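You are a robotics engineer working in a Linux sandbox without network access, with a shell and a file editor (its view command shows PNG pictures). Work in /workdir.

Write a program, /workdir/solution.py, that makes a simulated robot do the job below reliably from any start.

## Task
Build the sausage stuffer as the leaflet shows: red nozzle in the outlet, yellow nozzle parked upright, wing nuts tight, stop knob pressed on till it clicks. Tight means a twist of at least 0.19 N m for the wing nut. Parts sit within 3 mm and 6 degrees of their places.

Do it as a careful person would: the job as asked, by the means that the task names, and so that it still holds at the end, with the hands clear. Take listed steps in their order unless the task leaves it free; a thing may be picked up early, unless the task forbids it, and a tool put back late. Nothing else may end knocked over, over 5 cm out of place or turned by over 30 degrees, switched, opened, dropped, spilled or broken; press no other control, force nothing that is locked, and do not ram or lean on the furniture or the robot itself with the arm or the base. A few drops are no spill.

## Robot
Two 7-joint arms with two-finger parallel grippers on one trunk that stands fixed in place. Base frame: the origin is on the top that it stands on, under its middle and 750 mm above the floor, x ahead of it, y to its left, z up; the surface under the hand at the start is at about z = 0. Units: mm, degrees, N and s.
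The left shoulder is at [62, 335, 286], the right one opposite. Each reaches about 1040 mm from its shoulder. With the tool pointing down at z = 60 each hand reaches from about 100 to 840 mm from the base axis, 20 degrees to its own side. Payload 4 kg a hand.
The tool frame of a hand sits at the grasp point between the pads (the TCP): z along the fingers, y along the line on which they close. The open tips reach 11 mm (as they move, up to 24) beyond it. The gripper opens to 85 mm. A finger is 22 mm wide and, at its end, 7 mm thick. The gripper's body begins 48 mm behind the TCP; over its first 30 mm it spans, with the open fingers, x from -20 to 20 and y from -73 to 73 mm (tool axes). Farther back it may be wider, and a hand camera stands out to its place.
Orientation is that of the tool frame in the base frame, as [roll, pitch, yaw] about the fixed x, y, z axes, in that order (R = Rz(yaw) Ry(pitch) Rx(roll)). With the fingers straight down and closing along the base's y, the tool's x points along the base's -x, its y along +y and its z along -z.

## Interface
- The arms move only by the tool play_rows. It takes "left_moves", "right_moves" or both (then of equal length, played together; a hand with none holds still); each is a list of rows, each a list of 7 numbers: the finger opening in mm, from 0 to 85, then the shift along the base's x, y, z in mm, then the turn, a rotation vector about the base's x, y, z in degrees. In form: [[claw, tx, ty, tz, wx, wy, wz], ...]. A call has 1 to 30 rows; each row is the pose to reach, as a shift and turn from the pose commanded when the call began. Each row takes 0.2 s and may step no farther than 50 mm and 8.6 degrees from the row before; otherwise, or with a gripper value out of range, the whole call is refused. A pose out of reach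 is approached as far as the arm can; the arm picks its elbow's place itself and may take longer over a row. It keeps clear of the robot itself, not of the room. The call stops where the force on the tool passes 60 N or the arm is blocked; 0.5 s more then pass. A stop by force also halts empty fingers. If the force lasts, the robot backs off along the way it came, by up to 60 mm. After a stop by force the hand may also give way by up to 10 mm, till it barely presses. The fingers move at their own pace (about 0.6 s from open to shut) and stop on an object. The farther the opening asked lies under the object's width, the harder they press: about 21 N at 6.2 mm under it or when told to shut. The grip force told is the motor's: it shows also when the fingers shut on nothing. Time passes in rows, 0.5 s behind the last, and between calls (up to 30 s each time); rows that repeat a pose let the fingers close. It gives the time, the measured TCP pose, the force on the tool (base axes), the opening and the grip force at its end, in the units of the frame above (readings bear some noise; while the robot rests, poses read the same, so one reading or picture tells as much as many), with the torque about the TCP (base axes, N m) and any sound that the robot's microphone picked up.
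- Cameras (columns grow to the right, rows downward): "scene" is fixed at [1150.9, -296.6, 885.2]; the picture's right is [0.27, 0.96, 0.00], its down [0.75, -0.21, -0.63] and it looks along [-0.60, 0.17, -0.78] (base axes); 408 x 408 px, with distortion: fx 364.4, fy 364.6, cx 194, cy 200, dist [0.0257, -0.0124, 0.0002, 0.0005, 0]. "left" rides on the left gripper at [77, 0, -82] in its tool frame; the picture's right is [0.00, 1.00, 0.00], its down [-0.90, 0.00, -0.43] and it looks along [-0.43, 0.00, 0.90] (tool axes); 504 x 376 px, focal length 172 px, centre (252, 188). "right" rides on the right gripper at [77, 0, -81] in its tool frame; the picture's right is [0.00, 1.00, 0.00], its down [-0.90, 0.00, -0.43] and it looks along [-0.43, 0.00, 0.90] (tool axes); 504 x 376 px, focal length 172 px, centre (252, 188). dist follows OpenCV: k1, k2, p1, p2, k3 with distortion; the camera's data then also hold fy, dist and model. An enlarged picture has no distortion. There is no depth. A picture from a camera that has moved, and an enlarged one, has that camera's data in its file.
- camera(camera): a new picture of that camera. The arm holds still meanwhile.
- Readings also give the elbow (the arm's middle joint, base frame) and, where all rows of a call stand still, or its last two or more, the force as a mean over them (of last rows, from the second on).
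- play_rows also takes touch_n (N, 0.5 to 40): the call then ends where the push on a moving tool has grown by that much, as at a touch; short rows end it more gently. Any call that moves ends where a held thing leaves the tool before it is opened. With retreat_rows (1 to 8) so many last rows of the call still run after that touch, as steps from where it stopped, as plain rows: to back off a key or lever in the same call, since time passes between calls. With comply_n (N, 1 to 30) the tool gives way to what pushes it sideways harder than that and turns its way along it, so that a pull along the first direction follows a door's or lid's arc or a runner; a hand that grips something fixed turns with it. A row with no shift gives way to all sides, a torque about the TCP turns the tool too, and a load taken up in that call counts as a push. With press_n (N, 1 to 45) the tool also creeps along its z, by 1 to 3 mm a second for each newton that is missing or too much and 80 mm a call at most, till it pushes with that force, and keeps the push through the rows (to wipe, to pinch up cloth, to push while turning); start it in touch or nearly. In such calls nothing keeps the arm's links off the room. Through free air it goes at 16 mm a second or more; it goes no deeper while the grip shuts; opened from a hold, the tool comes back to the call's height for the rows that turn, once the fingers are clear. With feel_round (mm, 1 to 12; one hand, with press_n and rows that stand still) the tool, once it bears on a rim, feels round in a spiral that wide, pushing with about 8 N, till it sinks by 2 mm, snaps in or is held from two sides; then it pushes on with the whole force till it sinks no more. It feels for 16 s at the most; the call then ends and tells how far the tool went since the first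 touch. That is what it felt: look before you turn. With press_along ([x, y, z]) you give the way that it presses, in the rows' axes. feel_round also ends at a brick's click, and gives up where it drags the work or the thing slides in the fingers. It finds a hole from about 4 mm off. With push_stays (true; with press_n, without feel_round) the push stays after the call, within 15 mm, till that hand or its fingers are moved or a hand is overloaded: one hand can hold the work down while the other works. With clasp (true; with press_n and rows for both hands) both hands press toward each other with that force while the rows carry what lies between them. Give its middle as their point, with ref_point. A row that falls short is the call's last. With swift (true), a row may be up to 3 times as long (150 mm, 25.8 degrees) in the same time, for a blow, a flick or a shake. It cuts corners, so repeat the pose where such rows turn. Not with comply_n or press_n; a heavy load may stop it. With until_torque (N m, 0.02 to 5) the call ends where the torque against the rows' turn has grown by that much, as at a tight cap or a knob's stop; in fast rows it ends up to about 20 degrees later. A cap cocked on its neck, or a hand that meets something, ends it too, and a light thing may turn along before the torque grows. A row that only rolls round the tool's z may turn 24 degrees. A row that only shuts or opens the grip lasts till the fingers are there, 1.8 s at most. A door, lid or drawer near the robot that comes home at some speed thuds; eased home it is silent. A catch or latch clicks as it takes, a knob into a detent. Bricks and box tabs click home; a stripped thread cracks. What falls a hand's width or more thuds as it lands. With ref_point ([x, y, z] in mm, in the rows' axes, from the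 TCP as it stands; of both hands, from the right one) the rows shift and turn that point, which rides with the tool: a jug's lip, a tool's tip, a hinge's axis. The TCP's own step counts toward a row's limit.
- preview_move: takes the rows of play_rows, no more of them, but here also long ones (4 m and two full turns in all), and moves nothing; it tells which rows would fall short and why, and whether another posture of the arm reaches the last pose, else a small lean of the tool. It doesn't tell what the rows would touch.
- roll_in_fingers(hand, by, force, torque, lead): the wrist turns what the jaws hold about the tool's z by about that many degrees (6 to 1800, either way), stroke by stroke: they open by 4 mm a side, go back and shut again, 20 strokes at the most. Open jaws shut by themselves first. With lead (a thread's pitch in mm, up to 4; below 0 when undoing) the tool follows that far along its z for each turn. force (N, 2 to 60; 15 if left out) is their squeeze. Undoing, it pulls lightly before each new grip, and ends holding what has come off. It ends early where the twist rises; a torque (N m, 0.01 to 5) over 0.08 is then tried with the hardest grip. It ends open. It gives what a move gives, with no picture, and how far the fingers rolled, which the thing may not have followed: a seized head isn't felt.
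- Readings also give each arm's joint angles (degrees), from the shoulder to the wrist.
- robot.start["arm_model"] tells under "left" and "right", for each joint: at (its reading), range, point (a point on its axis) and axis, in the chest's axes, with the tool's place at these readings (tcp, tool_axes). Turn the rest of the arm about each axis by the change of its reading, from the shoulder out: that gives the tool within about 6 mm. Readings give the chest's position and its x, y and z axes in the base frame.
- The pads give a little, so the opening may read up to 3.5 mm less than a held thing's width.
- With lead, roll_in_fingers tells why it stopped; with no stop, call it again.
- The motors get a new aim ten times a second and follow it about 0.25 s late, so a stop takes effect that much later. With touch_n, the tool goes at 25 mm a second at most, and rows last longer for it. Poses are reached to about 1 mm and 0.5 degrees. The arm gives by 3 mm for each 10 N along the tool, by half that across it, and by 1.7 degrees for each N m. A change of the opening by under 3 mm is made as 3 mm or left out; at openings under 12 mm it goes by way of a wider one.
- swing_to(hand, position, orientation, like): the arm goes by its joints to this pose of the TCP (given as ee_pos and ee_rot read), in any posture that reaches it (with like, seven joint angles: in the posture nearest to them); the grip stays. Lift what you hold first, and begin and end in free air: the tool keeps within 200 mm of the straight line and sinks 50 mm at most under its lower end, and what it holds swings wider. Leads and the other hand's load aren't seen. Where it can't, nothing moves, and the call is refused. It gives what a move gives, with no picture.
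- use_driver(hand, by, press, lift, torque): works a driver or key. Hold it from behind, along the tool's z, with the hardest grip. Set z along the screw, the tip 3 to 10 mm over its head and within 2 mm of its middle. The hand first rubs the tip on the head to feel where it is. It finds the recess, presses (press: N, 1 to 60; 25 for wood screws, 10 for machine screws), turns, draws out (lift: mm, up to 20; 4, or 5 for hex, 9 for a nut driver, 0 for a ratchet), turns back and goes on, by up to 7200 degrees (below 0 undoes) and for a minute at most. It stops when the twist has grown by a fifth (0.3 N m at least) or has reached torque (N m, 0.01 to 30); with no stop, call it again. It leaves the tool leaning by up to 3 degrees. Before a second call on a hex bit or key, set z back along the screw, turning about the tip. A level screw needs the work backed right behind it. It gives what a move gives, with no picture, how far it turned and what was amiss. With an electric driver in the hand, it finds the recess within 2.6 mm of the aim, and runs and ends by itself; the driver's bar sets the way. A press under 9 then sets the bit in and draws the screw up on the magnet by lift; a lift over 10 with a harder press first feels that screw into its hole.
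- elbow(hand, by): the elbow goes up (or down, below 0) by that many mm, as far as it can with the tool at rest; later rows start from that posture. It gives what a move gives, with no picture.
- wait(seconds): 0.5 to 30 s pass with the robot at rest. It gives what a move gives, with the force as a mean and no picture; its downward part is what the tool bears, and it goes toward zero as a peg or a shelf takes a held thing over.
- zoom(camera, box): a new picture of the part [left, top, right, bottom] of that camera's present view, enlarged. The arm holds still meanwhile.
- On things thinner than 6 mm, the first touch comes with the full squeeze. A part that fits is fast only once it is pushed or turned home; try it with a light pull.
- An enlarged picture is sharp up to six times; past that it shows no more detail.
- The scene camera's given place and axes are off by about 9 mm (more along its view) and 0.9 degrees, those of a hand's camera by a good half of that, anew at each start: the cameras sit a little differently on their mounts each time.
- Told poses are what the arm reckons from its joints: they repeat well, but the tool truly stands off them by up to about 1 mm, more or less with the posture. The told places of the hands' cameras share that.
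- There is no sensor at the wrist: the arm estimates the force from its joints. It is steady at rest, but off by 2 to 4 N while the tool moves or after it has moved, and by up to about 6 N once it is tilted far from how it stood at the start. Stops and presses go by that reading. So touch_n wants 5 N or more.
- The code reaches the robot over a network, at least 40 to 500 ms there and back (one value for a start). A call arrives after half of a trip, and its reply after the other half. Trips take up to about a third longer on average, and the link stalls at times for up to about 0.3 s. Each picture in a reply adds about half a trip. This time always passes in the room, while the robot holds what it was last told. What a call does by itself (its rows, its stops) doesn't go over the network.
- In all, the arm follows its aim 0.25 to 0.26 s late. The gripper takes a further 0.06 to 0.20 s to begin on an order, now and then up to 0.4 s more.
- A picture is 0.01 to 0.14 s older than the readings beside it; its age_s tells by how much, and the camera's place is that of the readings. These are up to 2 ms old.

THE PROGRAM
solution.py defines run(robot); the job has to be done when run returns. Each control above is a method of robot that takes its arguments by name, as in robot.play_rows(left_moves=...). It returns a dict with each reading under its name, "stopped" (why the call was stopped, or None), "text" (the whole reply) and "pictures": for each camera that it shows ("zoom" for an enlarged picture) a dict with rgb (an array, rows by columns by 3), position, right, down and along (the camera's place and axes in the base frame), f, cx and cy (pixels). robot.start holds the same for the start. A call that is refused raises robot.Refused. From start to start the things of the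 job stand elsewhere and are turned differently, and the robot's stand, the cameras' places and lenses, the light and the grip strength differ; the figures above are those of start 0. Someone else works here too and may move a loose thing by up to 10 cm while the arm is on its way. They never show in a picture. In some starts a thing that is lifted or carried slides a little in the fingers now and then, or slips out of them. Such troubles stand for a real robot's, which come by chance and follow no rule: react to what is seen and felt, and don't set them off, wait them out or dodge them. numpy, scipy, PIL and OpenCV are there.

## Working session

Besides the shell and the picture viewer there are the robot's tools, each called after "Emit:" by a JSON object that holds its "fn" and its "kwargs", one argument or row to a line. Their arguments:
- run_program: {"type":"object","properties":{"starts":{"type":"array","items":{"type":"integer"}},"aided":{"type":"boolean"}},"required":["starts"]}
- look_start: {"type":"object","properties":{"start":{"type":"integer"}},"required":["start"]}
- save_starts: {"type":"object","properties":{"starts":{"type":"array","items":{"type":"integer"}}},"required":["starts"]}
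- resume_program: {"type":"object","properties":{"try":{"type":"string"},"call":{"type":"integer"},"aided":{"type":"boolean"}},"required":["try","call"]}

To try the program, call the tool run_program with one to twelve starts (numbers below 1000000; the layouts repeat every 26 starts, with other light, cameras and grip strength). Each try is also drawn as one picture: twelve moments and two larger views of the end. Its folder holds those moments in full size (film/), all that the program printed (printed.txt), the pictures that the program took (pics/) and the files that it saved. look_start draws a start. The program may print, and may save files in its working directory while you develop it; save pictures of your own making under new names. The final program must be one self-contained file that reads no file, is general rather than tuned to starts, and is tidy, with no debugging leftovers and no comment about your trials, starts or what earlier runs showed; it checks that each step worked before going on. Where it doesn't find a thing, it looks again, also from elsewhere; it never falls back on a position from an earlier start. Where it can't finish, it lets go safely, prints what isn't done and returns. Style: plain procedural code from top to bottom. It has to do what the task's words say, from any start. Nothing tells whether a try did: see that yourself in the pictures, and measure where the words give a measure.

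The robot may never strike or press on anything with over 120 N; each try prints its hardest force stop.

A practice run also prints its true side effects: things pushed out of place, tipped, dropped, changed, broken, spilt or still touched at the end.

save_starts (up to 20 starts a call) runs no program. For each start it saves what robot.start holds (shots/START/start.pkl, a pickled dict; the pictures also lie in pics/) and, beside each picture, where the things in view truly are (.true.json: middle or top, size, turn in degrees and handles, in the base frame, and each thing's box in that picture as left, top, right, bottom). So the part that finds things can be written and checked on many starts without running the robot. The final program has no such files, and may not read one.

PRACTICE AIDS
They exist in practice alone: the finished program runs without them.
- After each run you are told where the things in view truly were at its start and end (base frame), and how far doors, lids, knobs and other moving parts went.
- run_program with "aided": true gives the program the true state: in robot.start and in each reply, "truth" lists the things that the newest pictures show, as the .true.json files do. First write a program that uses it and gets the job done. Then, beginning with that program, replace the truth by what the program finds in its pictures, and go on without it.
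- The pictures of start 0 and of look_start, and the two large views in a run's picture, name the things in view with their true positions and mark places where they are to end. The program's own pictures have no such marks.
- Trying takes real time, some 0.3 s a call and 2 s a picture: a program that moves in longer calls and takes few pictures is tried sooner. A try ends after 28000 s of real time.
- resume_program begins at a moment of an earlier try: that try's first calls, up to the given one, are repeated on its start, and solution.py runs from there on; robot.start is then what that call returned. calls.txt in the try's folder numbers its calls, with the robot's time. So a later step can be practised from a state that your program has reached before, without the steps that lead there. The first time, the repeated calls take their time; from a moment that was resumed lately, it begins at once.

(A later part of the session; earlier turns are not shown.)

```bash
cd /workdir && ls && wc -l src/*.py && cat src/geo.py
```

```text
bedP.pkl
bedP2.pkl
body.py
build.py
cal009.pkl
kin0.py
lib0.py
m2.py
m_bed.py
m_fin.py
m_parts.py
mfit.py
mont.py
mrun.py
nt.sh
off.py
pics
runs
shots
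solution.py
src
start0
t.py
t2.py
t3.py
tr.py
  274 src/arm.py
   52 src/dbg.py
   80 src/ex0.py
  186 src/ex1.py
  247 src/geo.py
   92 src/grip.py
  132 src/parts.py
  198 src/see.py
 1261 total
from functools import lru_cache
from itertools import product

import cv2
import numpy as np
from scipy.spatial.transform import Rotation

X, Y, Z = np.eye(3)


# ---------------------------------------------------------------- poses (4 x 4, mm, degrees)

def shift(x=0.0, y=0.0, z=0.0):
    T = np.eye(4)
    T[:3, 3] = x, y, z
    return T


def turn(x=0.0, y=0.0, z=0.0):
    T = np.eye(4)
    T[:3, :3] = cv2.Rodrigues(np.radians(np.array([x, y, z], float)))[0]
    return T


def inv(T):
    return np.linalg.inv(T)


def apply(T, points):
    return np.asarray(points, float) @ T[:3, :3].T + T[:3, 3]


def rotvec(T):
    return Rotation.from_matrix(T[:3, :3]).as_rotvec(degrees=True)


def norm(v):
    return np.linalg.norm(v, axis=-1)


def unit(v):
    return v / np.maximum(norm(v), 1e-9)[..., None]


def heading(v):
    return np.degrees(np.arctan2(v[1], v[0]))


def wrap(angle):
    return (angle + 180) % 360 - 180


def angle_between(a, b):
    return np.degrees(np.arccos(np.clip(unit(a) @ unit(b), -1, 1)))


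def tip_onto(a, b):
    """The smallest turn that takes the direction a to b."""
    return turn(*unit(np.cross(a, b) + 1e-9 * np.cross(a, [0.6, 0.8, 0])) * angle_between(a, b))


def about(point, T):
    return shift(*point) @ T @ shift(*-np.asarray(point))


# ---------------------------------------------------------------- shapes

def solid(kind, outline, place, depth=0.0, colour=None):
    """A body: an outline of (r, z) turned round z, or an outline of (x, y) drawn out along z."""
    outline = np.array(outline, float)
    x, y = outline.T
    if x @ np.roll(y, -1) < y @ np.roll(x, -1):
        outline = outline[::-1]
    if kind == "lathe":
        bounds = [(-x.max(), -x.max(), y.min()), (x.max(), x.max(), y.max())]
    else:
        bounds = [(x.min(), y.min(), -depth / 2), (x.max(), y.max(), depth / 2)]
    corners = apply(place, list(product(*np.transpose(bounds))))
    return dict(kind=kind, outline=outline, place=place, back=inv(place), depth=depth, colour=colour,
                bounds=np.array(bounds), corners=corners)


def lathe(outline, place=np.eye(4), colour=None):
    return solid("lathe", outline, place, colour=colour)


def tube(inner, outer, low, high, place=np.eye(4), colour=None):
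    return lathe([(inner, low), (outer, low), (outer, high), (inner, high)], place, colour)


def prism(outline, depth, place=np.eye(4), colour=None):
    return solid("prism", outline, place, depth, colour)


def box(x0, x1, y0, y1, z0, z1, colour=None):
    return prism([(x0, y0), (x1, y0), (x1, y1), (x0, y1)], abs(z1 - z0), shift(z=(z0 + z1) / 2), colour)


def outline_distance(body, q):
    """Signed distance of plane points from a body's outline, read from a table that is made at first use."""
    if "table" not in body:
        outline = body["outline"].copy()
        if body["kind"] == "lathe":
            outline[outline[:, 0] == 0, 0] = -9
        low = outline.min(0) - 8
        cell = max(0.1, np.ptp(outline, axis=0).max() / 1200)
        mask = np.zeros(((outline.max(0) + 8 - low) / cell).astype(int)[::-1] + 1, np.uint8)
        cv2.fillPoly(mask, [np.round((outline - low) / cell * 16).astype(np.int32)], 1, shift=4)
        table = cv2.distanceTransform(1 - mask, cv2.DIST_L2, 5) - cv2.distanceTransform(mask, cv2.DIST_L2, 5)
        body["table"] = (table + mask) * cell, low, cell
    table, low, cell = body["table"]
    col, row = (q[0] - low[0]) / cell, (q[1] - low[1]) / cell
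    c, r = np.clip(col, 0, table.shape[1] - 1), np.clip(row, 0, table.shape[0] - 1)
    near = table[(r + 0.5).astype(int), (c + 0.5).astype(int)]
    far = np.hypot(col - c, row - r) * cell
    return np.where(far > 0, np.maximum(far + 8, np.hypot(far, near)), near)


def body_distance(body, local):
    x, y, z = np.moveaxis(local, -1, 0)
    if body["kind"] == "lathe":
        return outline_distance(body, (np.hypot(x, y), z))
    a, b = outline_distance(body, (x, y)), np.abs(z) - body["depth"] / 2
    return np.where((a > 0) & (b > 0), np.hypot(a, b), np.maximum(a, b))


def distance(shape, points):
    """Signed distance of points (in the shape's frame) from a list of bodies."""
    return np.min([body_distance(body, apply(body["back"], points)) for body in shape], axis=0)


def corners(shape, T):
    return apply(T, np.concatenate([body["corners"] for body in shape]))


def body_edges(body, eye, round_count, line_count):
    """Points along the creases and the contour of a body: place, direction, length, and whether they can show."""
    e = apply(body["back"], eye)
    a = body["outline"]
    b = np.roll(a, -1, 0)
    normal = unit(b - a)[:, ::-1] * [1, -1]
    before = np.roll(normal, 1, 0)
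    sharp = (normal * before).sum(1) < 0.87
    share = (np.arange(line_count) + 0.5) / line_count
    out = []

    def line(p, q, shows):
        out.append((p + share[:, None] * (q - p), np.tile(unit(q - p), (line_count, 1)),
                    np.full(line_count, norm(q - p) / line_count), np.full(line_count, shows)))

    if body["kind"] == "lathe":
        angles = np.arange(round_count) * 2 * np.pi / round_count
        radial = np.column_stack([np.cos(angles), np.sin(angles), 0 * angles])
        along = np.cross(Z, radial)
        for i, (r, z) in enumerate(a):
            if r > 0:
                sight = np.column_stack([radial @ e - r, np.full(round_count, e[2] - z)])
                one, two = sight @ normal[i] > 0, sight @ before[i] > 0
                out.append((r * radial + z * Z, along, np.full(round_count, 2 * np.pi * r / round_count),
                            (one | two) if sharp[i] else (one != two)))
            if normal[i, 0] > 0.3:
                cos = (r - (e[2] - z) * normal[i, 1] / normal[i, 0]) / max(np.hypot(e[0], e[1]), 1e-6)
                for side in (-1, 1):
                    t = np.arctan2(e[1], e[0]) + side * np.arccos(np.clip(cos, -1, 1))
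                    way = np.array([np.cos(t), np.sin(t), 0])
                    line(r * way + z * Z, b[i, 0] * way + b[i, 1] * Z, abs(cos) < 1)
    else:
        half = body["depth"] / 2
        for i in range(len(a)):
            one, two = (e[:2] - a[i]) @ normal[i] > 0, (e[:2] - a[i]) @ before[i] > 0
            line(np.r_[a[i], -half], np.r_[a[i], half], (one or two) if sharp[i] else (one != two))
            for z in (-half, half):
                line(np.r_[a[i], z], np.r_[b[i], z], one or (e[2] - z) * z > 0)
    points, ways, lengths, shows = (np.concatenate(column) for column in zip(*out))
    return apply(body["place"], points), ways @ body["place"][:3, :3].T, lengths, shows


def shape_edges(shape, eye, round_count=48, line_count=10):
    return [np.concatenate(column) for column in zip(*(body_edges(body, eye, round_count, line_count) for body in shape))]


def hidden(points, eye, screens):
    """Which points are hidden from the eye by screens, a list of (shape, pose)."""
    covered = np.zeros(len(points), bool)
    way, length = unit(eye - points), norm(eye - points)
    for shape, T in screens:
        back = inv(T)
        for body in shape:
            B = body["back"] @ back
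            start, along = apply(B, points), way @ B[:3, :3].T + 1e-9
            one, two = (body["bounds"][0] - start) / along, (body["bounds"][1] - start) / along
            near = np.maximum(np.minimum(one, two).max(1), 0.6)
            far = np.minimum(np.maximum(one, two).min(1), length - 30)
            i = np.flatnonzero((far > near + 0.3) & ~covered)
            if len(i):
                count = int(np.clip((far - near)[i].max() / 1.5, 6, 60))
                steps = near[i, None] + (far - near)[i, None] * (np.arange(count) + 0.5) / count
                covered[i] = (body_distance(body, start[i, None] + steps[..., None] * along[i, None]) < -0.25).any(1)
    return covered


# ---------------------------------------------------------------- pictures

def project(pic, points):
    """Pixel places of base points, and their depths."""
    local = apply(inv(pic["pose"]), points)
    depth = np.maximum(local[..., 2], 1.0)
    return local[..., :2] / depth[..., None] * pic["f"] + pic["centre"], depth


def sample(image, pixels):
    flat = np.asarray(pixels, np.float32).reshape(-1, 2)
    padded = np.zeros((-(-len(flat) // 1024) * 1024 + 1024, 2), np.float32)
    padded[:len(flat)] = flat
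    values = cv2.remap(image, padded.reshape(-1, 1024, 2), None, cv2.INTER_LINEAR, borderMode=cv2.BORDER_REPLICATE)
    return values.reshape(len(padded), -1)[:len(flat)].reshape(pixels.shape[:-1] + image.shape[2:])


def inside(pic, pixels, rim=2):
    height, width = pic["rgb"].shape[:2]
    return ((pixels >= rim) & (pixels <= [width - 1 - rim, height - 1 - rim])).all(-1)


def edge_profile(pic, pixels, normals, reach):
    """Strength (0 to 1) of the edges met along each normal, with the offsets in pixels at which it is read."""
    pitch = max(0.5, reach / 16)
    offsets = np.arange(-np.ceil(reach / pitch) - 3, np.ceil(reach / pitch) + 4) * pitch
    blur = max(0.7, round(pitch * 0.8))
    if blur not in pic["blurred"]:
        pic["blurred"][blur] = cv2.GaussianBlur(np.log(pic["rgb"].astype(np.float32) + 14), (0, 0), blur)
    across = pixels[:, None] + offsets[:, None] * normals[:, None]
    along = (normals[:, ::-1] * [1, -1])[:, None] * max(1.5, blur)
    values = sum(sample(pic["blurred"][blur], across + k * along) for k in (-2, -1, 0, 1, 2)) / 5
    slope = (values[:, 2:] - values[:, :-2]) / (2 * pitch) * (blur + 0.6)
    grey = slope.mean(-1)
    return np.sqrt(grey ** 2 + 3 * ((slope - grey[..., None]) ** 2).mean(-1)), offsets[1:-1]


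def match_edges(pic, pixels, normals, spread):
    """For each model point the offset of the likely picture edge along its normal, and how sure that is."""
    strength, offsets = edge_profile(pic, pixels, normals, 2.5 * spread + 1)
    left, mid, right = strength[:, :-2], strength[:, 1:-1], strength[:, 2:]
    peak = (mid > left) & (mid >= right)
    place = offsets[1:-1] + (offsets[1] - offsets[0]) * (left - right) / np.minimum(2 * (left - 2 * mid + right), -1e-9) * peak
    weight = peak * mid ** 3 / (mid ** 3 + 0.03 ** 3) * (0.5 + np.minimum(mid, 0.25) * 2) * np.exp(-0.5 * (place / spread) ** 2)
    total = (weight ** 2).sum(1) + 1e-9
    return (weight ** 2 * place).sum(1) / total, weight.max(1)
```

```bash
cd /workdir && cat src/parts.py
```

```text
# ---------------------------------------------------------------- the parts, each in its own frame

ALONG_X = turn(y=90)
ROD_Y, ROD_TOP, BOARD_THICK = 66.0, 200.6, 12.0
OUTLET_X, OUTLET_Z = 85.1, 35.0


def mirrored(half):
    return half + [(-x, y) for x, y in half[::-1]]


def nozzle(outer, inner, colour):
    return [lathe([(8.7, 0), (10.3, 0), (11.9, 1.5), (11.9, 25.2), (16.9, 25.2), (16.9, 29.4), (11.8, 29.4), (11.8, 38),
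                   (outer, 60), (outer, 115), (inner, 115), (inner, 60), (8.7, 38)], colour=colour)]


def both_sides(make):
    return [body for side in (-1, 1) for body in make(side)]


UPRIGHT_PLATE = turn(z=90) @ turn(x=90)
SHAPES = {
    "bed": [box(-59.6, 101.4, -84.6, 84.6, 0, 11, "green"), tube(0, 46, 11, 49, colour="green"),
            lathe([(0, 49), (36.35, 49), (36.35, 58.6), (34.3, 62.2), (0, 62.2)]), tube(0, 11.9, 62.15, 62.25),
            lathe([(11.9, 44.5), (20.1, 44.5), (20.1, OUTLET_X), (13.8, OUTLET_X), (11.9, OUTLET_X - 2)],
                  shift(z=OUTLET_Z) @ ALONG_X, "green"),
            tube(12.6, 16.7, 11, 27, shift(72.5, -60.2), "green")]
    + both_sides(lambda s: [tube(0, 7.8, 11, 17, shift(y=s * ROD_Y), "green"),
                            box(78.6, 99.7, s * 25.1, s * 29.8, 11, 49.1, "green"),
                            box(95.7, 99.7, s * 18.7, s * 25.1, 11, 49.1, "green"),
                            lathe([(0, 17), (3.9, 17), (3.9, ROD_TOP - 1.2), (3.1, ROD_TOP), (0, ROD_TOP)],
                                  shift(y=s * ROD_Y))]),
    "board": [box(-430, 450, -215, 125, -BOARD_THICK, 0)],
    "holders": [box(-393, -387, -93, 3, 0, 8), box(-357, -351, -93, 3, 0, 8), tube(12.5, 17, 0, 14, shift(171, -170)),
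                box(100, 106, -198, -142, 0, 16), box(111, 117, -198, -142, 0, 16),
                box(278, 286, -173, -138, 0, 14), box(365, 373, -173, -138, 0, 14),
                tube(0, 6, 0, 8, shift(-125, -170)), tube(0, 3.3, 8, 17, shift(-125, -170)),
                tube(0, 6, 0, 8, shift(-70, -170)), tube(0, 3.3, 8, 17, shift(-70, -170))],
    "leaflet": [prism([(-96.5, 0), (96.5, 0), (0, 265)], 420, UPRIGHT_PLATE, "white")],
    "gasket": [tube(37, 43, 0, 6, colour="red")],
    "barrel": [tube(37.75, 40.1, 0, 120.2)],
    "piston": [lathe([(0, 0), (35, 0), (36.3, 2.5), (36.2, 14.9), (0, 14.9)], colour="white"),
               lathe([(0, 14.9), (5.85, 14.9), (5.85, 181), (4.4, 184.1), (0, 184.1)])],
    "head": [tube(6.5, 36, 0, 6), tube(6.5, 46, 6, 16, colour="green"),
             lathe([(6.5, 16), (21, 16), (21, 49), (19, 52), (6.5, 52)], colour="green"),
             lathe([(0, 15), (14, 15), (14, 30), (9.2, 34), (9.2, 54), (0, 54)], shift(z=34) @ turn(y=-90), "green"),
             lathe([(0, 54), (5.9, 54), (5.9, 84.4), (5, 85.6), (0, 85.6)], shift(z=34) @ turn(y=-90))]
    + both_sides(lambda s: [tube(4.45, 13, 6, 16, shift(y=s * ROD_Y), "green"),
                            box(-11, 11, s * 43, s * 60, 6, 16, "green")]),
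    "washer": [tube(4.5, 11.5, 0, 4, colour="black")],
    "nut": [tube(4.3, 9, 0, 12, colour="brass")]
    + both_sides(lambda s: [prism([(s * 8, 2.6), (s * 16, 7), (s * 19, 17), (s * 16, 21), (s * 11, 20), (s * 7, 12)],
                                  4, UPRIGHT_PLATE, "brass")]),
    "knob": [lathe([(6, 0), (13, 0), (13, 20), (10, 25), (0, 27), (0, 18), (6, 18)], colour="black")],
    "crank": [lathe([(6.4, 1.5), (7.5, 0), (13, 0), (13, 30.2), (6.4, 30.2)], colour="green"),
              box(9, 75.7, -7.7, 7.7, 23.4, 28.9, "green"),
              lathe([(0, 29), (7.8, 29), (12.5, 44), (12.5, 82), (8.6, 90), (0, 90)], shift(70))],
    "red nozzle": nozzle(10.25, 8.4, "red"),
    "yellow nozzle": nozzle(6.4, 4.5, "yellow"),
    "fork": [prism(mirrored([(13, 36), (13, 3), (15.5, 0), (21.5, 0), (24, 3), (24, 46), (13, 46), (13, 66), (10, 70)]), 4, UPRIGHT_PLATE, "brass")],
}


def surface(shape, spacing):
    """Points spread over a shape's skin, with the colour of each."""
    points, colours = [], []
    for body in shape:
        a = body["outline"]
        rim = np.concatenate([np.linspace(p, q, int(norm(q - p) / spacing) + 1, endpoint=False)
                              for p, q in zip(a, np.roll(a, -1, 0))])
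        if body["kind"] == "lathe":
            local = [(r * np.cos(t), r * np.sin(t), z) for r, z in rim
                     for t in np.linspace(0, 2 * np.pi, 4 * int(np.pi / 2 * r / spacing + 1), endpoint=False)]
        else:
            half = body["depth"] / 2
            grid = np.stack(np.meshgrid(*(np.arange(lo + spacing / 2, hi, spacing) for lo, hi in zip(a.min(0), a.max(0)))))
            cap = grid[:, outline_distance(body, grid) < 0].T
            local = [(x, y, z) for z in np.linspace(-half, half, int(2 * half / spacing) + 2) for x, y in rim]
            local += [(x, y, z) for z in (-half, half) for x, y in cap]
        points.append(apply(body["place"], local))
        colours += [body["colour"] or ""] * len(local)
    points = np.concatenate(points)
    outside = distance(shape, points) > -0.6
    return points[outside], np.array(colours)[outside]


# ---------------------------------------------------------------- the hand

def tip_reach(width):
    """How far the finger tips stand beyond the TCP; they swing on links."""
    return np.sqrt(57.15 ** 2 - (width / 2 - 5.7) ** 2) - 32.5


@lru_cache(maxsize=128)
def pad_shape(width):
    tip = tip_reach(width)
    outline = mirrored([(11, tip - 37.5)] + [(6.3 + 4.7 * np.cos(a), tip - 4.7 + 4.7 * np.sin(a))
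                                            for a in np.radians([0, 22.5, 45, 67.5, 90])])
    return both_sides(lambda s: [prism(outline, 1.6, shift(y=s * (width / 2 + 0.8)) @ turn(x=90)),
                                 prism(outline, 5.0, shift(y=s * (width / 2 + 4.1)) @ turn(x=90))])


@lru_cache(maxsize=128)
def link_shape(width):
    """What lies behind the pads: finger bones, links and palm."""
    h, tip = width / 2, tip_reach(width)
    outer = max(h + 32, 66)
    return both_sides(lambda s: [
        box(-8, 8, s * (h + 6.6), s * (h + 13), tip - 42, tip - 7),
        prism([(s * (h + 1), tip - 37), (s * (h + 13), tip - 38), (s * (h + 14), tip - 47), (s * 22, -85), (s * 5, -85),
               (s * (h - 1), tip - 46)], 39, UPRIGHT_PLATE),
        prism([(s * (h + 10), tip - 41), (s * (h + 32), tip - 45), (s * outer, -72), (s * (outer - 8), -92), (s * 25, -92)],
              22, UPRIGHT_PLATE)]) + [prism(mirrored([(22, -48), (40, -76), (40, -92)]), 36, UPRIGHT_PLATE)]


WRIST_SHAPE = [lathe([(0, -78), (30, -78), (42, -100), (46, -142), (46, -340), (0, -340)]),
               box(25, 75, -9, 9, -135, -90), box(58, 104, -17, 17, -116, -70), box(25, 84, -47, 47, -182, -146),
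               box(-56, -30, -16, 16, -135, -98)]


@lru_cache(maxsize=128)
def hand_points(width):
    """Points on the hand's skin, each with the room in mm that it should keep round it."""
    skins = [(pad_shape(width), 4.5, 0.2), (link_shape(width), 7, 2.0), (WRIST_SHAPE, 14, 7.0)]
    return np.concatenate([np.insert(surface(shape, spacing)[0], 3, room, axis=1) for shape, spacing, room in skins])


@lru_cache(maxsize=None)
def skin(kind, spacing):
    return surface(SHAPES[kind], spacing)
```

```bash
cd /workdir && cat src/see.py
```

```text
# ---------------------------------------------------------------- fitting shapes to pictures

HANDS = ("left", "right")
WORLD = {}
CAMERAS = {}


def new_thing(kind, pose, hand=None, shape=None):
    """A thing's pose is in the base frame, or in the tool frame of the hand that holds it."""
    return dict(kind=kind, shape=SHAPES[kind] if shape is None else shape, pose=pose, hand=hand)


def placed(thing, tools):
    return tools[thing["hand"]] @ thing["pose"] if thing["hand"] else thing["pose"]


def aim(pic):
    pic["pose"] = pic["told"] @ CAMERAS[pic["camera"]]["pose"]
    return pic["pose"][:3, 3]


def screens_in(pic, but=()):
    """All that may hide something in a picture."""
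    screens = [(thing["shape"], placed(thing, pic["tools"])) for thing in WORLD.values()
               if not any(thing is other for other in but)]
    for hand, width in pic["widths"].items():
        screens.append((pad_shape(round(width, 1)) + link_shape(round(width)), pic["tools"][hand]))
        if hand != pic["camera"]:
            screens.append((WRIST_SHAPE, pic["tools"][hand]))
    return screens


def visible_edges(pic, shape, T, screens, fine=True):
    """The edge points of a shape that a picture shows: base points, pixels, normals there, and lengths in pixels."""
    eye = pic["pose"][:3, 3]
    points, ways, lengths, shows = shape_edges(shape, apply(inv(T), eye), *((48, 10) if fine else (24, 5)))
    points, ways, lengths = points[shows], ways[shows] @ T[:3, :3].T, lengths[shows]
    world = apply(T, points)
    pixels, depth = project(pic, world)
    keep = inside(pic, pixels, 4) & (depth > 30) & (distance(shape, points) > -0.35)
    keep[keep] = ~hidden(world[keep], eye, [(shape, T)] + screens)
    along = (project(pic, world[keep] + 0.1 * ways[keep])[0] - pixels[keep]) * 10
    return world[keep], pixels[keep], unit(along)[:, ::-1] * [1, -1], norm(along) * lengths[keep]


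def nudged(T, step, centre):
    return shift(*step[:3]) @ about(centre, turn(*step[3:])) @ T


def fit(groups, pics, spreads):
    """Moves groups of things, or cameras, till the things' edges lie on those of the pictures.

    A group is (things, sigma): they move as one, by about sigma (three shifts and three turns) at most.
    The spreads, in mm, say how far from the model an edge is looked for in each round."""
    prior = 1 / np.concatenate([sigma for _, sigma in groups]).astype(float) ** 2
    moved = np.zeros(len(prior))
    for spread in spreads:
        blocks = []
        for pic in pics:
            aim(pic)
            for k, (things, _) in enumerate(groups):
                for thing in things:
                    if thing["shape"]:
                        blocks.append(fit_block(pic, thing, k, groups, spread))
        blocks = [block for block in blocks if block]
        step = np.zeros(len(prior))
        for _ in range(3):
            H, g = np.diag(prior), -prior * (moved + step)
            for pic, pixels, normals, J, weight, reach in blocks:
                offset, sure = match_edges(pic, pixels + normals * (J @ step)[:, None], normals, reach)
                w = weight * sure / max(reach, 1.2) ** 2
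                H, g = H + (J.T * w) @ J, g + (J.T * w) @ offset
            step += np.linalg.solve(H, g)
        moved += step
        for (things, _), part in zip(groups, step.reshape(-1, 6)):
            centre = things[0]["pose"][:3, 3].copy()
            for thing in things:
                thing["pose"] = nudged(thing["pose"], part, centre)
    for pic in pics:
        aim(pic)


def fit_block(pic, thing, k, groups, spread):
    """The edge points of one thing in one picture, and how they move across their edges with each unknown."""
    if thing["kind"] == "pads" and thing["hand"] != pic["camera"]:
        return None
    screens = [] if thing["kind"] == "pads" else screens_in(pic, [thing])
    world, pixels, normals, lengths = visible_edges(pic, thing["shape"], placed(thing, pic["tools"]), screens)
    if len(world) < 5:
        return None
    local = apply(inv(pic["pose"]), world)
    pull = np.column_stack([normals, -(normals * local[:, :2]).sum(1) / local[:, 2]]) * pic["f"] / local[:, 2:]
    pull = pull @ pic["pose"][:3, :3].T
    J = np.zeros((len(world), 6 * len(groups)))
    for i, (things, _) in enumerate(groups):
        if i == k:
            frame, sign = pic["tools"][thing["hand"]] if thing["hand"] else np.eye(4), 1
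        elif things[0] is CAMERAS[pic["camera"]]:
            frame, sign = pic["told"], -1
        else:
            continue
        way = sign * pull @ frame[:3, :3]
        arm = apply(inv(frame), world) - things[0]["pose"][:3, 3]
        J[:, 6 * i:6 * i + 6] = np.column_stack([way, np.radians(np.cross(arm, way))])
    return pic, pixels, normals, J, np.minimum(lengths / 6, 2), max(spread * pic["f"] / np.median(local[:, 2]), 0.9)


def edge_maps(pic, blur):
    """Direction of the picture's edges as a doubled angle, weak edges counting less, smeared over blur pixels."""
    blur = max(round(2 * np.log2(max(blur, 0.7))), -1)
    if blur not in pic["edges"]:
        size = 2 ** (blur / 2)
        smooth = cv2.GaussianBlur(np.log(pic["rgb"].astype(np.float32) + 14), (0, 0), max(0.8, size / 2))
        grey = smooth.mean(-1, keepdims=True)
        layers = np.concatenate([grey, smooth - grey], -1)
        gx, gy = (cv2.Sobel(layers, cv2.CV_32F, *order) / 8 * (max(0.8, size / 2) + 0.6) for order in ((1, 0), (0, 1)))
        xx, yy, xy = (gx * gx).sum(-1), (gy * gy).sum(-1), (gx * gy).sum(-1)
        field = np.dstack([xx - yy, 2 * xy]) / (xx + yy + 0.04 ** 2)[..., None]
        pic["edges"][blur] = cv2.GaussianBlur(field, (0, 0), size * 0.7)
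    return pic["edges"][blur]


def edge_scores(pic, world, normals, lengths, shifts, blur):
    """For each shift of the edge points, the length of edge (in pixels) that the picture bears out."""
    field = sample(edge_maps(pic, blur), project(pic, world + shifts[:, None])[0])
    doubled = np.column_stack([normals[:, 0] ** 2 - normals[:, 1] ** 2, 2 * normals[:, 0] * normals[:, 1]])
    return (field * doubled).sum(-1) @ lengths


def grid(reach, step, axes=(X, Y)):
    line = np.arange(-np.ceil(reach / step), np.ceil(reach / step) + 1) * step
    steps = np.array(list(product(line, repeat=len(axes))))
    return steps[norm(steps) <= reach + step / 2] @ np.array(axes)


def scan(thing, pics, poses, shifts, step):
    """The best of some poses, each tried with all the shifts, by the edges that the pictures bear out."""
    best = (-np.inf, thing["pose"])
    screens = [screens_in(pic, [thing]) for pic in pics]
    for T in poses:
        scores = np.zeros(len(shifts))
        for pic, in_front in zip(pics, screens):
            aim(pic)
            frame = pic["tools"][thing["hand"]] if thing["hand"] else np.eye(4)
            world, _, normals, lengths = visible_edges(pic, thing["shape"], frame @ T, in_front, False)
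            if len(world):
                scale = pic["f"] / np.median(project(pic, world)[1])
                scores += edge_scores(pic, world, normals, lengths, shifts @ frame[:3, :3].T, 0.6 * step * scale)
                scores -= 0.1 * lengths.sum()
        if scores.max() > best[0]:
            best = scores.max(), shift(*shifts[np.argmax(scores)]) @ T
    return best


def narrow_down(thing, pics, reach, axes, pivot=None, axis=Z, swing=0):
    """Scans ever more finely for a thing, up to reach mm along the axes and swing degrees about an axis."""
    radius = norm(np.ptp(corners(thing["shape"], np.eye(4)), axis=0)) / 3
    pivot = apply(inv(thing["pose"]), thing["pose"][:3, 3] if pivot is None else pivot)
    while True:
        step = max(reach / (6 if len(axes) < 3 else 4), 0.35)
        count = int(min(np.ceil(swing / np.degrees(1.3 * step / radius)), 9))
        centre = apply(thing["pose"], pivot)
        poses = [about(centre, turn(*axis * angle)) @ thing["pose"] for angle in np.linspace(-swing, swing, 2 * count + 1)]
        thing["pose"] = scan(thing, pics, poses, grid(reach, step, axes), step)[1]
        if step < 0.55:
            return
        reach, swing = 1.8 * step, 1.3 * swing / max(count, 1)


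def agreement(thing, pics):
    """The share (0 to 1) of a thing's visible edges that the pictures bear out."""
    found = total = 0.0
    for pic in pics:
        aim(pic)
        screens = [] if thing["kind"] == "pads" else screens_in(pic, [thing])
        world, pixels, normals, lengths = visible_edges(pic, thing["shape"], placed(thing, pic["tools"]), screens)
        if len(world):
            scale = pic["f"] / np.median(project(pic, world)[1])
            found += edge_scores(pic, world, normals, lengths, np.zeros((1, 3)), max(0.3 * scale, 0.7))[0]
            total += lengths.sum()
    return found / max(total, 40)


def calibrate_on_pads(hand, pics):
    """A first correction of a hand camera's told place, from where it sees its own finger pads."""
    pads = new_thing("pads", np.eye(4), hand, pad_shape(round(pics[0]["widths"][hand], 1)))
    for reach, step in ((17, 1.2), (2.5, 0.5)):
        shifts = grid(reach, step, (X, Y, 1.5 * Z))
        scores = 0
        for pic in pics:
            aim(pic)
            world, _, normals, lengths = visible_edges(pic, pads["shape"], pic["tools"][hand], [], False)
            scores = scores + edge_scores(pic, world, normals, lengths, -shifts @ pic["told"][:3, :3].T, 5 * step)
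        CAMERAS[hand]["pose"] = shift(*shifts[np.argmax(scores)]) @ CAMERAS[hand]["pose"]
    fit([([CAMERAS[hand]], [2, 2, 2, 0.5, 0.5, 0.5]), ([pads], [0.05] * 6)], pics, (0.6, 0.4, 0.25, 0.15))
    return pads
```

```bash
cd /workdir && cat src/arm.py
```

```text
# ---------------------------------------------------------------- talking to the robot

STATE = {"opening": {"left": 85.0, "right": 85.0}, "aimed": {}, "mount": {}, "active": None}
SHOULDERS = {"left": np.array([62.0, 332, 286]), "right": np.array([62.0, -332, 286])}
UPPER_ARM, FOREARM, HAND_LENGTH = 420.8, 314.3, 309.5
TRUNK = [tube(0, 50, 0, 30), tube(0, 22, 0, 900)] + [tube(0, 52, 0, 420, shift(*at[:2])) for at in SHOULDERS.values()]


class Trouble(Exception):
    """A step went wrong; the text says what was seen or felt."""


def ask(name, **arguments):
    try:
        reply = getattr(STATE["robot"], name)(**arguments)
    except STATE["robot"].Refused as refusal:
        raise Trouble(f"{name} was refused: {refusal}")
    if "left_ee_pos" in reply:
        STATE["reading"] = reply
    return reply


def tool(hand):
    T = shift(*STATE["reading"][hand + "_ee_pos"])
    T[:3, :3] = Rotation.from_euler("xyz", STATE["reading"][hand + "_ee_rot"], degrees=True).as_matrix()
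    return T


def tools():
    return {hand: tool(hand) for hand in HANDS}


def width(hand):
    return STATE["reading"][hand + "_width"]


def force(hand):
    return np.array(STATE["reading"][hand + "_wrist_force"])


def load(hand):
    return next((thing for thing in WORLD.values() if thing["hand"] == hand), None)


def as_picture(camera, shot):
    told = shift(*shot["position"])
    u, _, v = np.linalg.svd(np.column_stack([shot["right"], shot["down"], shot["along"]]))
    told[:3, :3] = u @ v
    return dict(camera=camera, rgb=np.asarray(shot["rgb"]), told=told, pose=told @ CAMERAS[camera]["pose"], f=shot["f"],
                centre=np.array([shot["cx"], shot["cy"]]) - 0.5, tools=tools(),
                widths={hand: width(hand) for hand in HANDS}, blurred={}, edges={}, colours={})


def look(hand, point, radius):
    """An enlarged picture, by a hand's camera, of what lies within radius of a base point."""
    mount, f, centre, size = STATE["mount"][hand]
    local = apply(inv(tool(hand) @ mount @ CAMERAS[hand]["pose"]), point)
    depth = max(local[2], 30)
    half = np.clip(radius * f / depth * np.hypot(1, norm(local[:2]) / depth), size[1] / 12, size[1] / 2) * size / size[1]
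    middle = np.clip(local[:2] / depth * f + centre, half, size - half)
    frame = [int(round(value)) for value in np.r_[middle - half, middle + half]]
    return as_picture(hand, ask("zoom", camera=hand, box=frame)["pictures"]["zoom"])


def aimed(hand):
    """The pose that the hand is told to hold, from which rows are counted."""
    return STATE["aimed"].setdefault(hand, tool(hand))


def play(hand, poses, opening=None, **options):
    """Plays tool poses as rows. Tells whether all of them were played."""
    if opening is not None:
        STATE["opening"][hand] = float(np.clip(opening, 0, 85))
    for first in range(0, len(poses), 30):
        chunk, now = poses[first:first + 30], aimed(hand)
        rows = [[float(value) for value in (STATE["opening"][hand], *(T - now)[:3, 3], *rotvec(T @ inv(now)))] for T in chunk]
        reply = ask("play_rows", **{hand + "_moves": rows}, **options)
        whole = not reply["stopped"] and "out of reach" not in reply["text"]
        STATE["aimed"][hand] = chunk[-1] if whole and "press_n" not in options else tool(hand)
        if not whole:
            return False
    return True


def trust_reading(hand):
    """In free air the hand is where it is told to be, but for a scatter that is averaged out."""
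    far = norm((tool(hand) - aimed(hand))[:3, 3]) > 1.4
    STATE["aimed"][hand] = straight(aimed(hand), tool(hand))(0.8 if far else 0.3)


def set_fingers(hand, opening):
    play(hand, [aimed(hand)] * 2, opening)


# ---------------------------------------------------------------- where an arm can go

def pointing_down(camera_side):
    """Tool axes with the fingers straight down and the camera toward the heading camera_side."""
    return turn(z=camera_side) @ turn(x=180)


def arm_joints(hand, T):
    """Elbow and wrist for a tool pose, with the elbow up, and the arm's stretch."""
    wrist = T[:3, 3] - HAND_LENGTH * T[:3, 2]
    way = wrist - SHOULDERS[hand]
    stretch = norm(way)
    along = np.clip((UPPER_ARM ** 2 + stretch ** 2 - FOREARM ** 2) / (2 * stretch), 0, UPPER_ARM)
    up = unit(Z - way * way[2] / stretch ** 2)
    return SHOULDERS[hand] + way / stretch * along + up * np.sqrt(UPPER_ARM ** 2 - along ** 2), wrist, stretch


def strain(hand, T):
    """How near a tool pose takes the arm to its limits: 0 is easy, over 1 is out of reach."""
    elbow, wrist, stretch = arm_joints(hand, T)
    bend = angle_between(wrist - elbow, T[:3, 2])
    hinge = np.cross(wrist - elbow, T[:3, 2])
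    roll = abs(heading([-T[:3, 1] @ hinge, T[:3, 0] @ hinge]))
    sideways = abs(heading(wrist - SHOULDERS[hand]))
    return max(0, (stretch - 660) / 66, (360 - stretch) / 90, (260 - norm((wrist - SHOULDERS[hand])[:2])) / 90,
               (bend - 90) / 22, (30 - bend) / 20, (roll - 110) / 50, (sideways - 90) / 25)


def clearances(hand, poses, opening, skip=(), carried=None):
    """How far the hand, its forearm and what it carries stay from each thing, at these tool poses."""
    points = hand_points(round(opening))
    if carried:
        points = np.vstack([points, np.insert(apply(carried["pose"], skin(carried["kind"], 6)[0]), 3, 0, axis=1)])
    cloud = [np.column_stack([apply(T, points[:, :3]), points[:, 3]]) for T in poses]
    cloud += [np.insert(np.linspace(*arm_joints(hand, T)[:2], 8), 3, 65, axis=1) for T in poses]
    cloud = np.concatenate(cloud)
    places, room = cloud[:, :3], cloud[:, 3]
    reach = room + 25
    found = [(places[:, 2] - room).min(), 25.0]
    low = places[:, 2] - reach < 280
    near = (norm(places[:, :2] - [40, 0]) < 450) & (places[:, 0] - reach < 115)
    if near.any():
        found[1] = (distance(TRUNK, places[near]) - room[near]).min()
    places, room, reach = places[low], room[low], reach[low]
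    for thing in WORLD.values():
        if not thing["hand"] and not any(thing is other for other in skip):
            ends = corners(thing["shape"], thing["pose"])
            near = places[:, 2] - reach < ends[:, 2].max()
            near[near] = (np.abs(places[near, :2] - (ends.max(0) + ends.min(0))[:2] / 2) - reach[near, None]
                          < np.ptp(ends, axis=0)[:2] / 2).all(1)
            if near.any():
                found.append((distance(thing["shape"], apply(inv(thing["pose"]), places[near])) - room[near]).min())
    return np.minimum(found, 25)


# ---------------------------------------------------------------- paths

def straight(A, B):
    """The straight way from one pose to another, as a function of the share gone."""
    spin = rotvec(B @ inv(A))
    return lambda s: shift(*(B - A)[:3, 3] * s) @ about(A[:3, 3], turn(*spin * s)) @ A


def swung(hand, A, B):
    """A way from one pose to another that keeps off the shoulder and doesn't wind the wrist past its stop."""
    def split(T):
        lean = tip_onto(-Z, T[:3, 2])
        side = heading(arm_joints(hand, T)[1] - SHOULDERS[hand])
        return np.r_[T[:3, 3], rotvec(lean), side + wrap(heading((inv(lean) @ T)[:3, 0]) - side)]

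    def join(s):
        state = a + (b - a) * s
        outward = (state[:3] - SHOULDERS[hand]) * [1, 1, 0]
        place = state[:3] + unit(outward) * max(least - norm(outward), 0)
        return shift(*place) @ turn(*state[3:6]) @ pointing_down(state[6])

    a, b = split(A), split(B)
    least = min(300, *(norm((T[:3, 3] - SHOULDERS[hand])[:2]) for T in (A, B)))
    return join


def extent(way):
    """Length in mm and turn in degrees of a way."""
    poses = [way(s) for s in np.linspace(0, 1, 7)]
    steps = [(norm((B - A)[:3, 3]), norm(rotvec(B @ inv(A)))) for A, B in zip(poses, poses[1:])]
    return np.max(steps, axis=0) * 6


def spaced(way, step, spin=7.5):
    count = max(1, int(np.ceil((extent(way) / [step, spin]).max())))
    return [way(k / count) for k in range(1, count + 1)]


def eased(way, step=44):
    """Rows along a way that start and end gently."""
    need = (extent(way) / [step, 7.4]).max()
    if need < 0.005:
        return []
    for count in range(1, 200):
        speeds = np.minimum(np.minimum(np.arange(1, count + 1), np.arange(count, 0, -1)) / 3, 1)
        if speeds.sum() >= need:
            return [way(s) for s in np.cumsum(speeds) / speeds.sum()]


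def raised(hand, T, height):
    """The pose over T at least at that height, drawn in toward the shoulder where the arm is short."""
    T = shift(z=max(height - T[2, 3], 0)) @ T
    inward = unit((SHOULDERS[hand] - arm_joints(hand, T)[1]) * [1, 1, 0])
    pulls = [shift(*inward * k) @ T for k in range(0, 200, 10)]
    return next((pose for pose in pulls if strain(hand, pose) < 0.9), T)


def route(hand, goal):
    """The lowest clear way to a tool pose: up, across and down."""
    start, carried = aimed(hand), load(hand)
    opening = width(hand) if carried else STATE["opening"][hand]

    def clear(poses):
        return clearances(hand, poses, opening, carried=carried).min()

    need_up, need_down = (min(clear([T]) - 1.5, 6) for T in (start, goal))
    best = (-1e9, None)
    low = min(start[2, 3], goal[2, 3])
    for height in np.arange(low, 520, 25):
        A = raised(hand, start, height) if height > start[2, 3] else start
        B = raised(hand, goal, height) if height > goal[2, 3] else goal
        ways = straight(start, A), swung(hand, A, B), straight(B, goal)
        up, across, down = (spaced(way, 18, 10) for way in ways)
        if max(strain(hand, T) for T in up + across + down) > max(1.05, strain(hand, start)):
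            continue
        need = 20 if norm((B - A)[:3, 3]) > 40 or extent(ways[1])[1] > 20 else min(need_up, need_down)
        spare = clear(across[::4]) - need
        if spare > -19:
            spare = min(clear(across) - need, 3 * (clear(up) - need_up), 3 * (clear(down) - need_down))
        if spare >= 0:
            return ways
        if spare > best[0]:
            best = spare, ways
    if best[0] < -14:
        raise Trouble(f"the {hand} hand has no clear way")
    return best[1]


def park(hand):
    side = 1 if hand == "left" else -1
    STATE["active"] = hand
    travel(hand, shift(320, 450 * side, 410) @ pointing_down(20 * side))
    STATE["active"] = None


def travel(hand, goal):
    """Takes a hand through free air to a pose; the other hand is parked first."""
    if STATE["active"] not in (None, hand):
        park(STATE["active"])
    STATE["active"] = hand
    for _ in range(3):
        legs = [eased(way, 34 if load(hand) else 44) for way in route(hand, goal)]
        whole = sum(legs, [])
        for rows in [whole] if len(whole) < 30 else legs:
            if rows and not play(hand, rows + rows[-1:]):
                break
        if STATE["reading"]["stopped"]:
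            raise Trouble(f"the {hand} hand was stopped on its way: {STATE['reading']['stopped']}")
        trust_reading(hand)
        if norm((tool(hand) - goal)[:3, 3]) < 4 and norm(rotvec(tool(hand) @ inv(goal))) < 2:
            return
    raise Trouble(f"the {hand} hand fell short of its aim")


def glide(hand, goal, step=25):
    """A short straight move through free air."""
    if play(hand, eased(straight(aimed(hand), goal), step) + [goal]):
        trust_reading(hand)


def creep(hand, goal, step, push):
    """A slow straight move that ends early where the push on the tool grows by push newtons."""
    return play(hand, spaced(straight(aimed(hand), goal), step, 3), touch_n=push)
```

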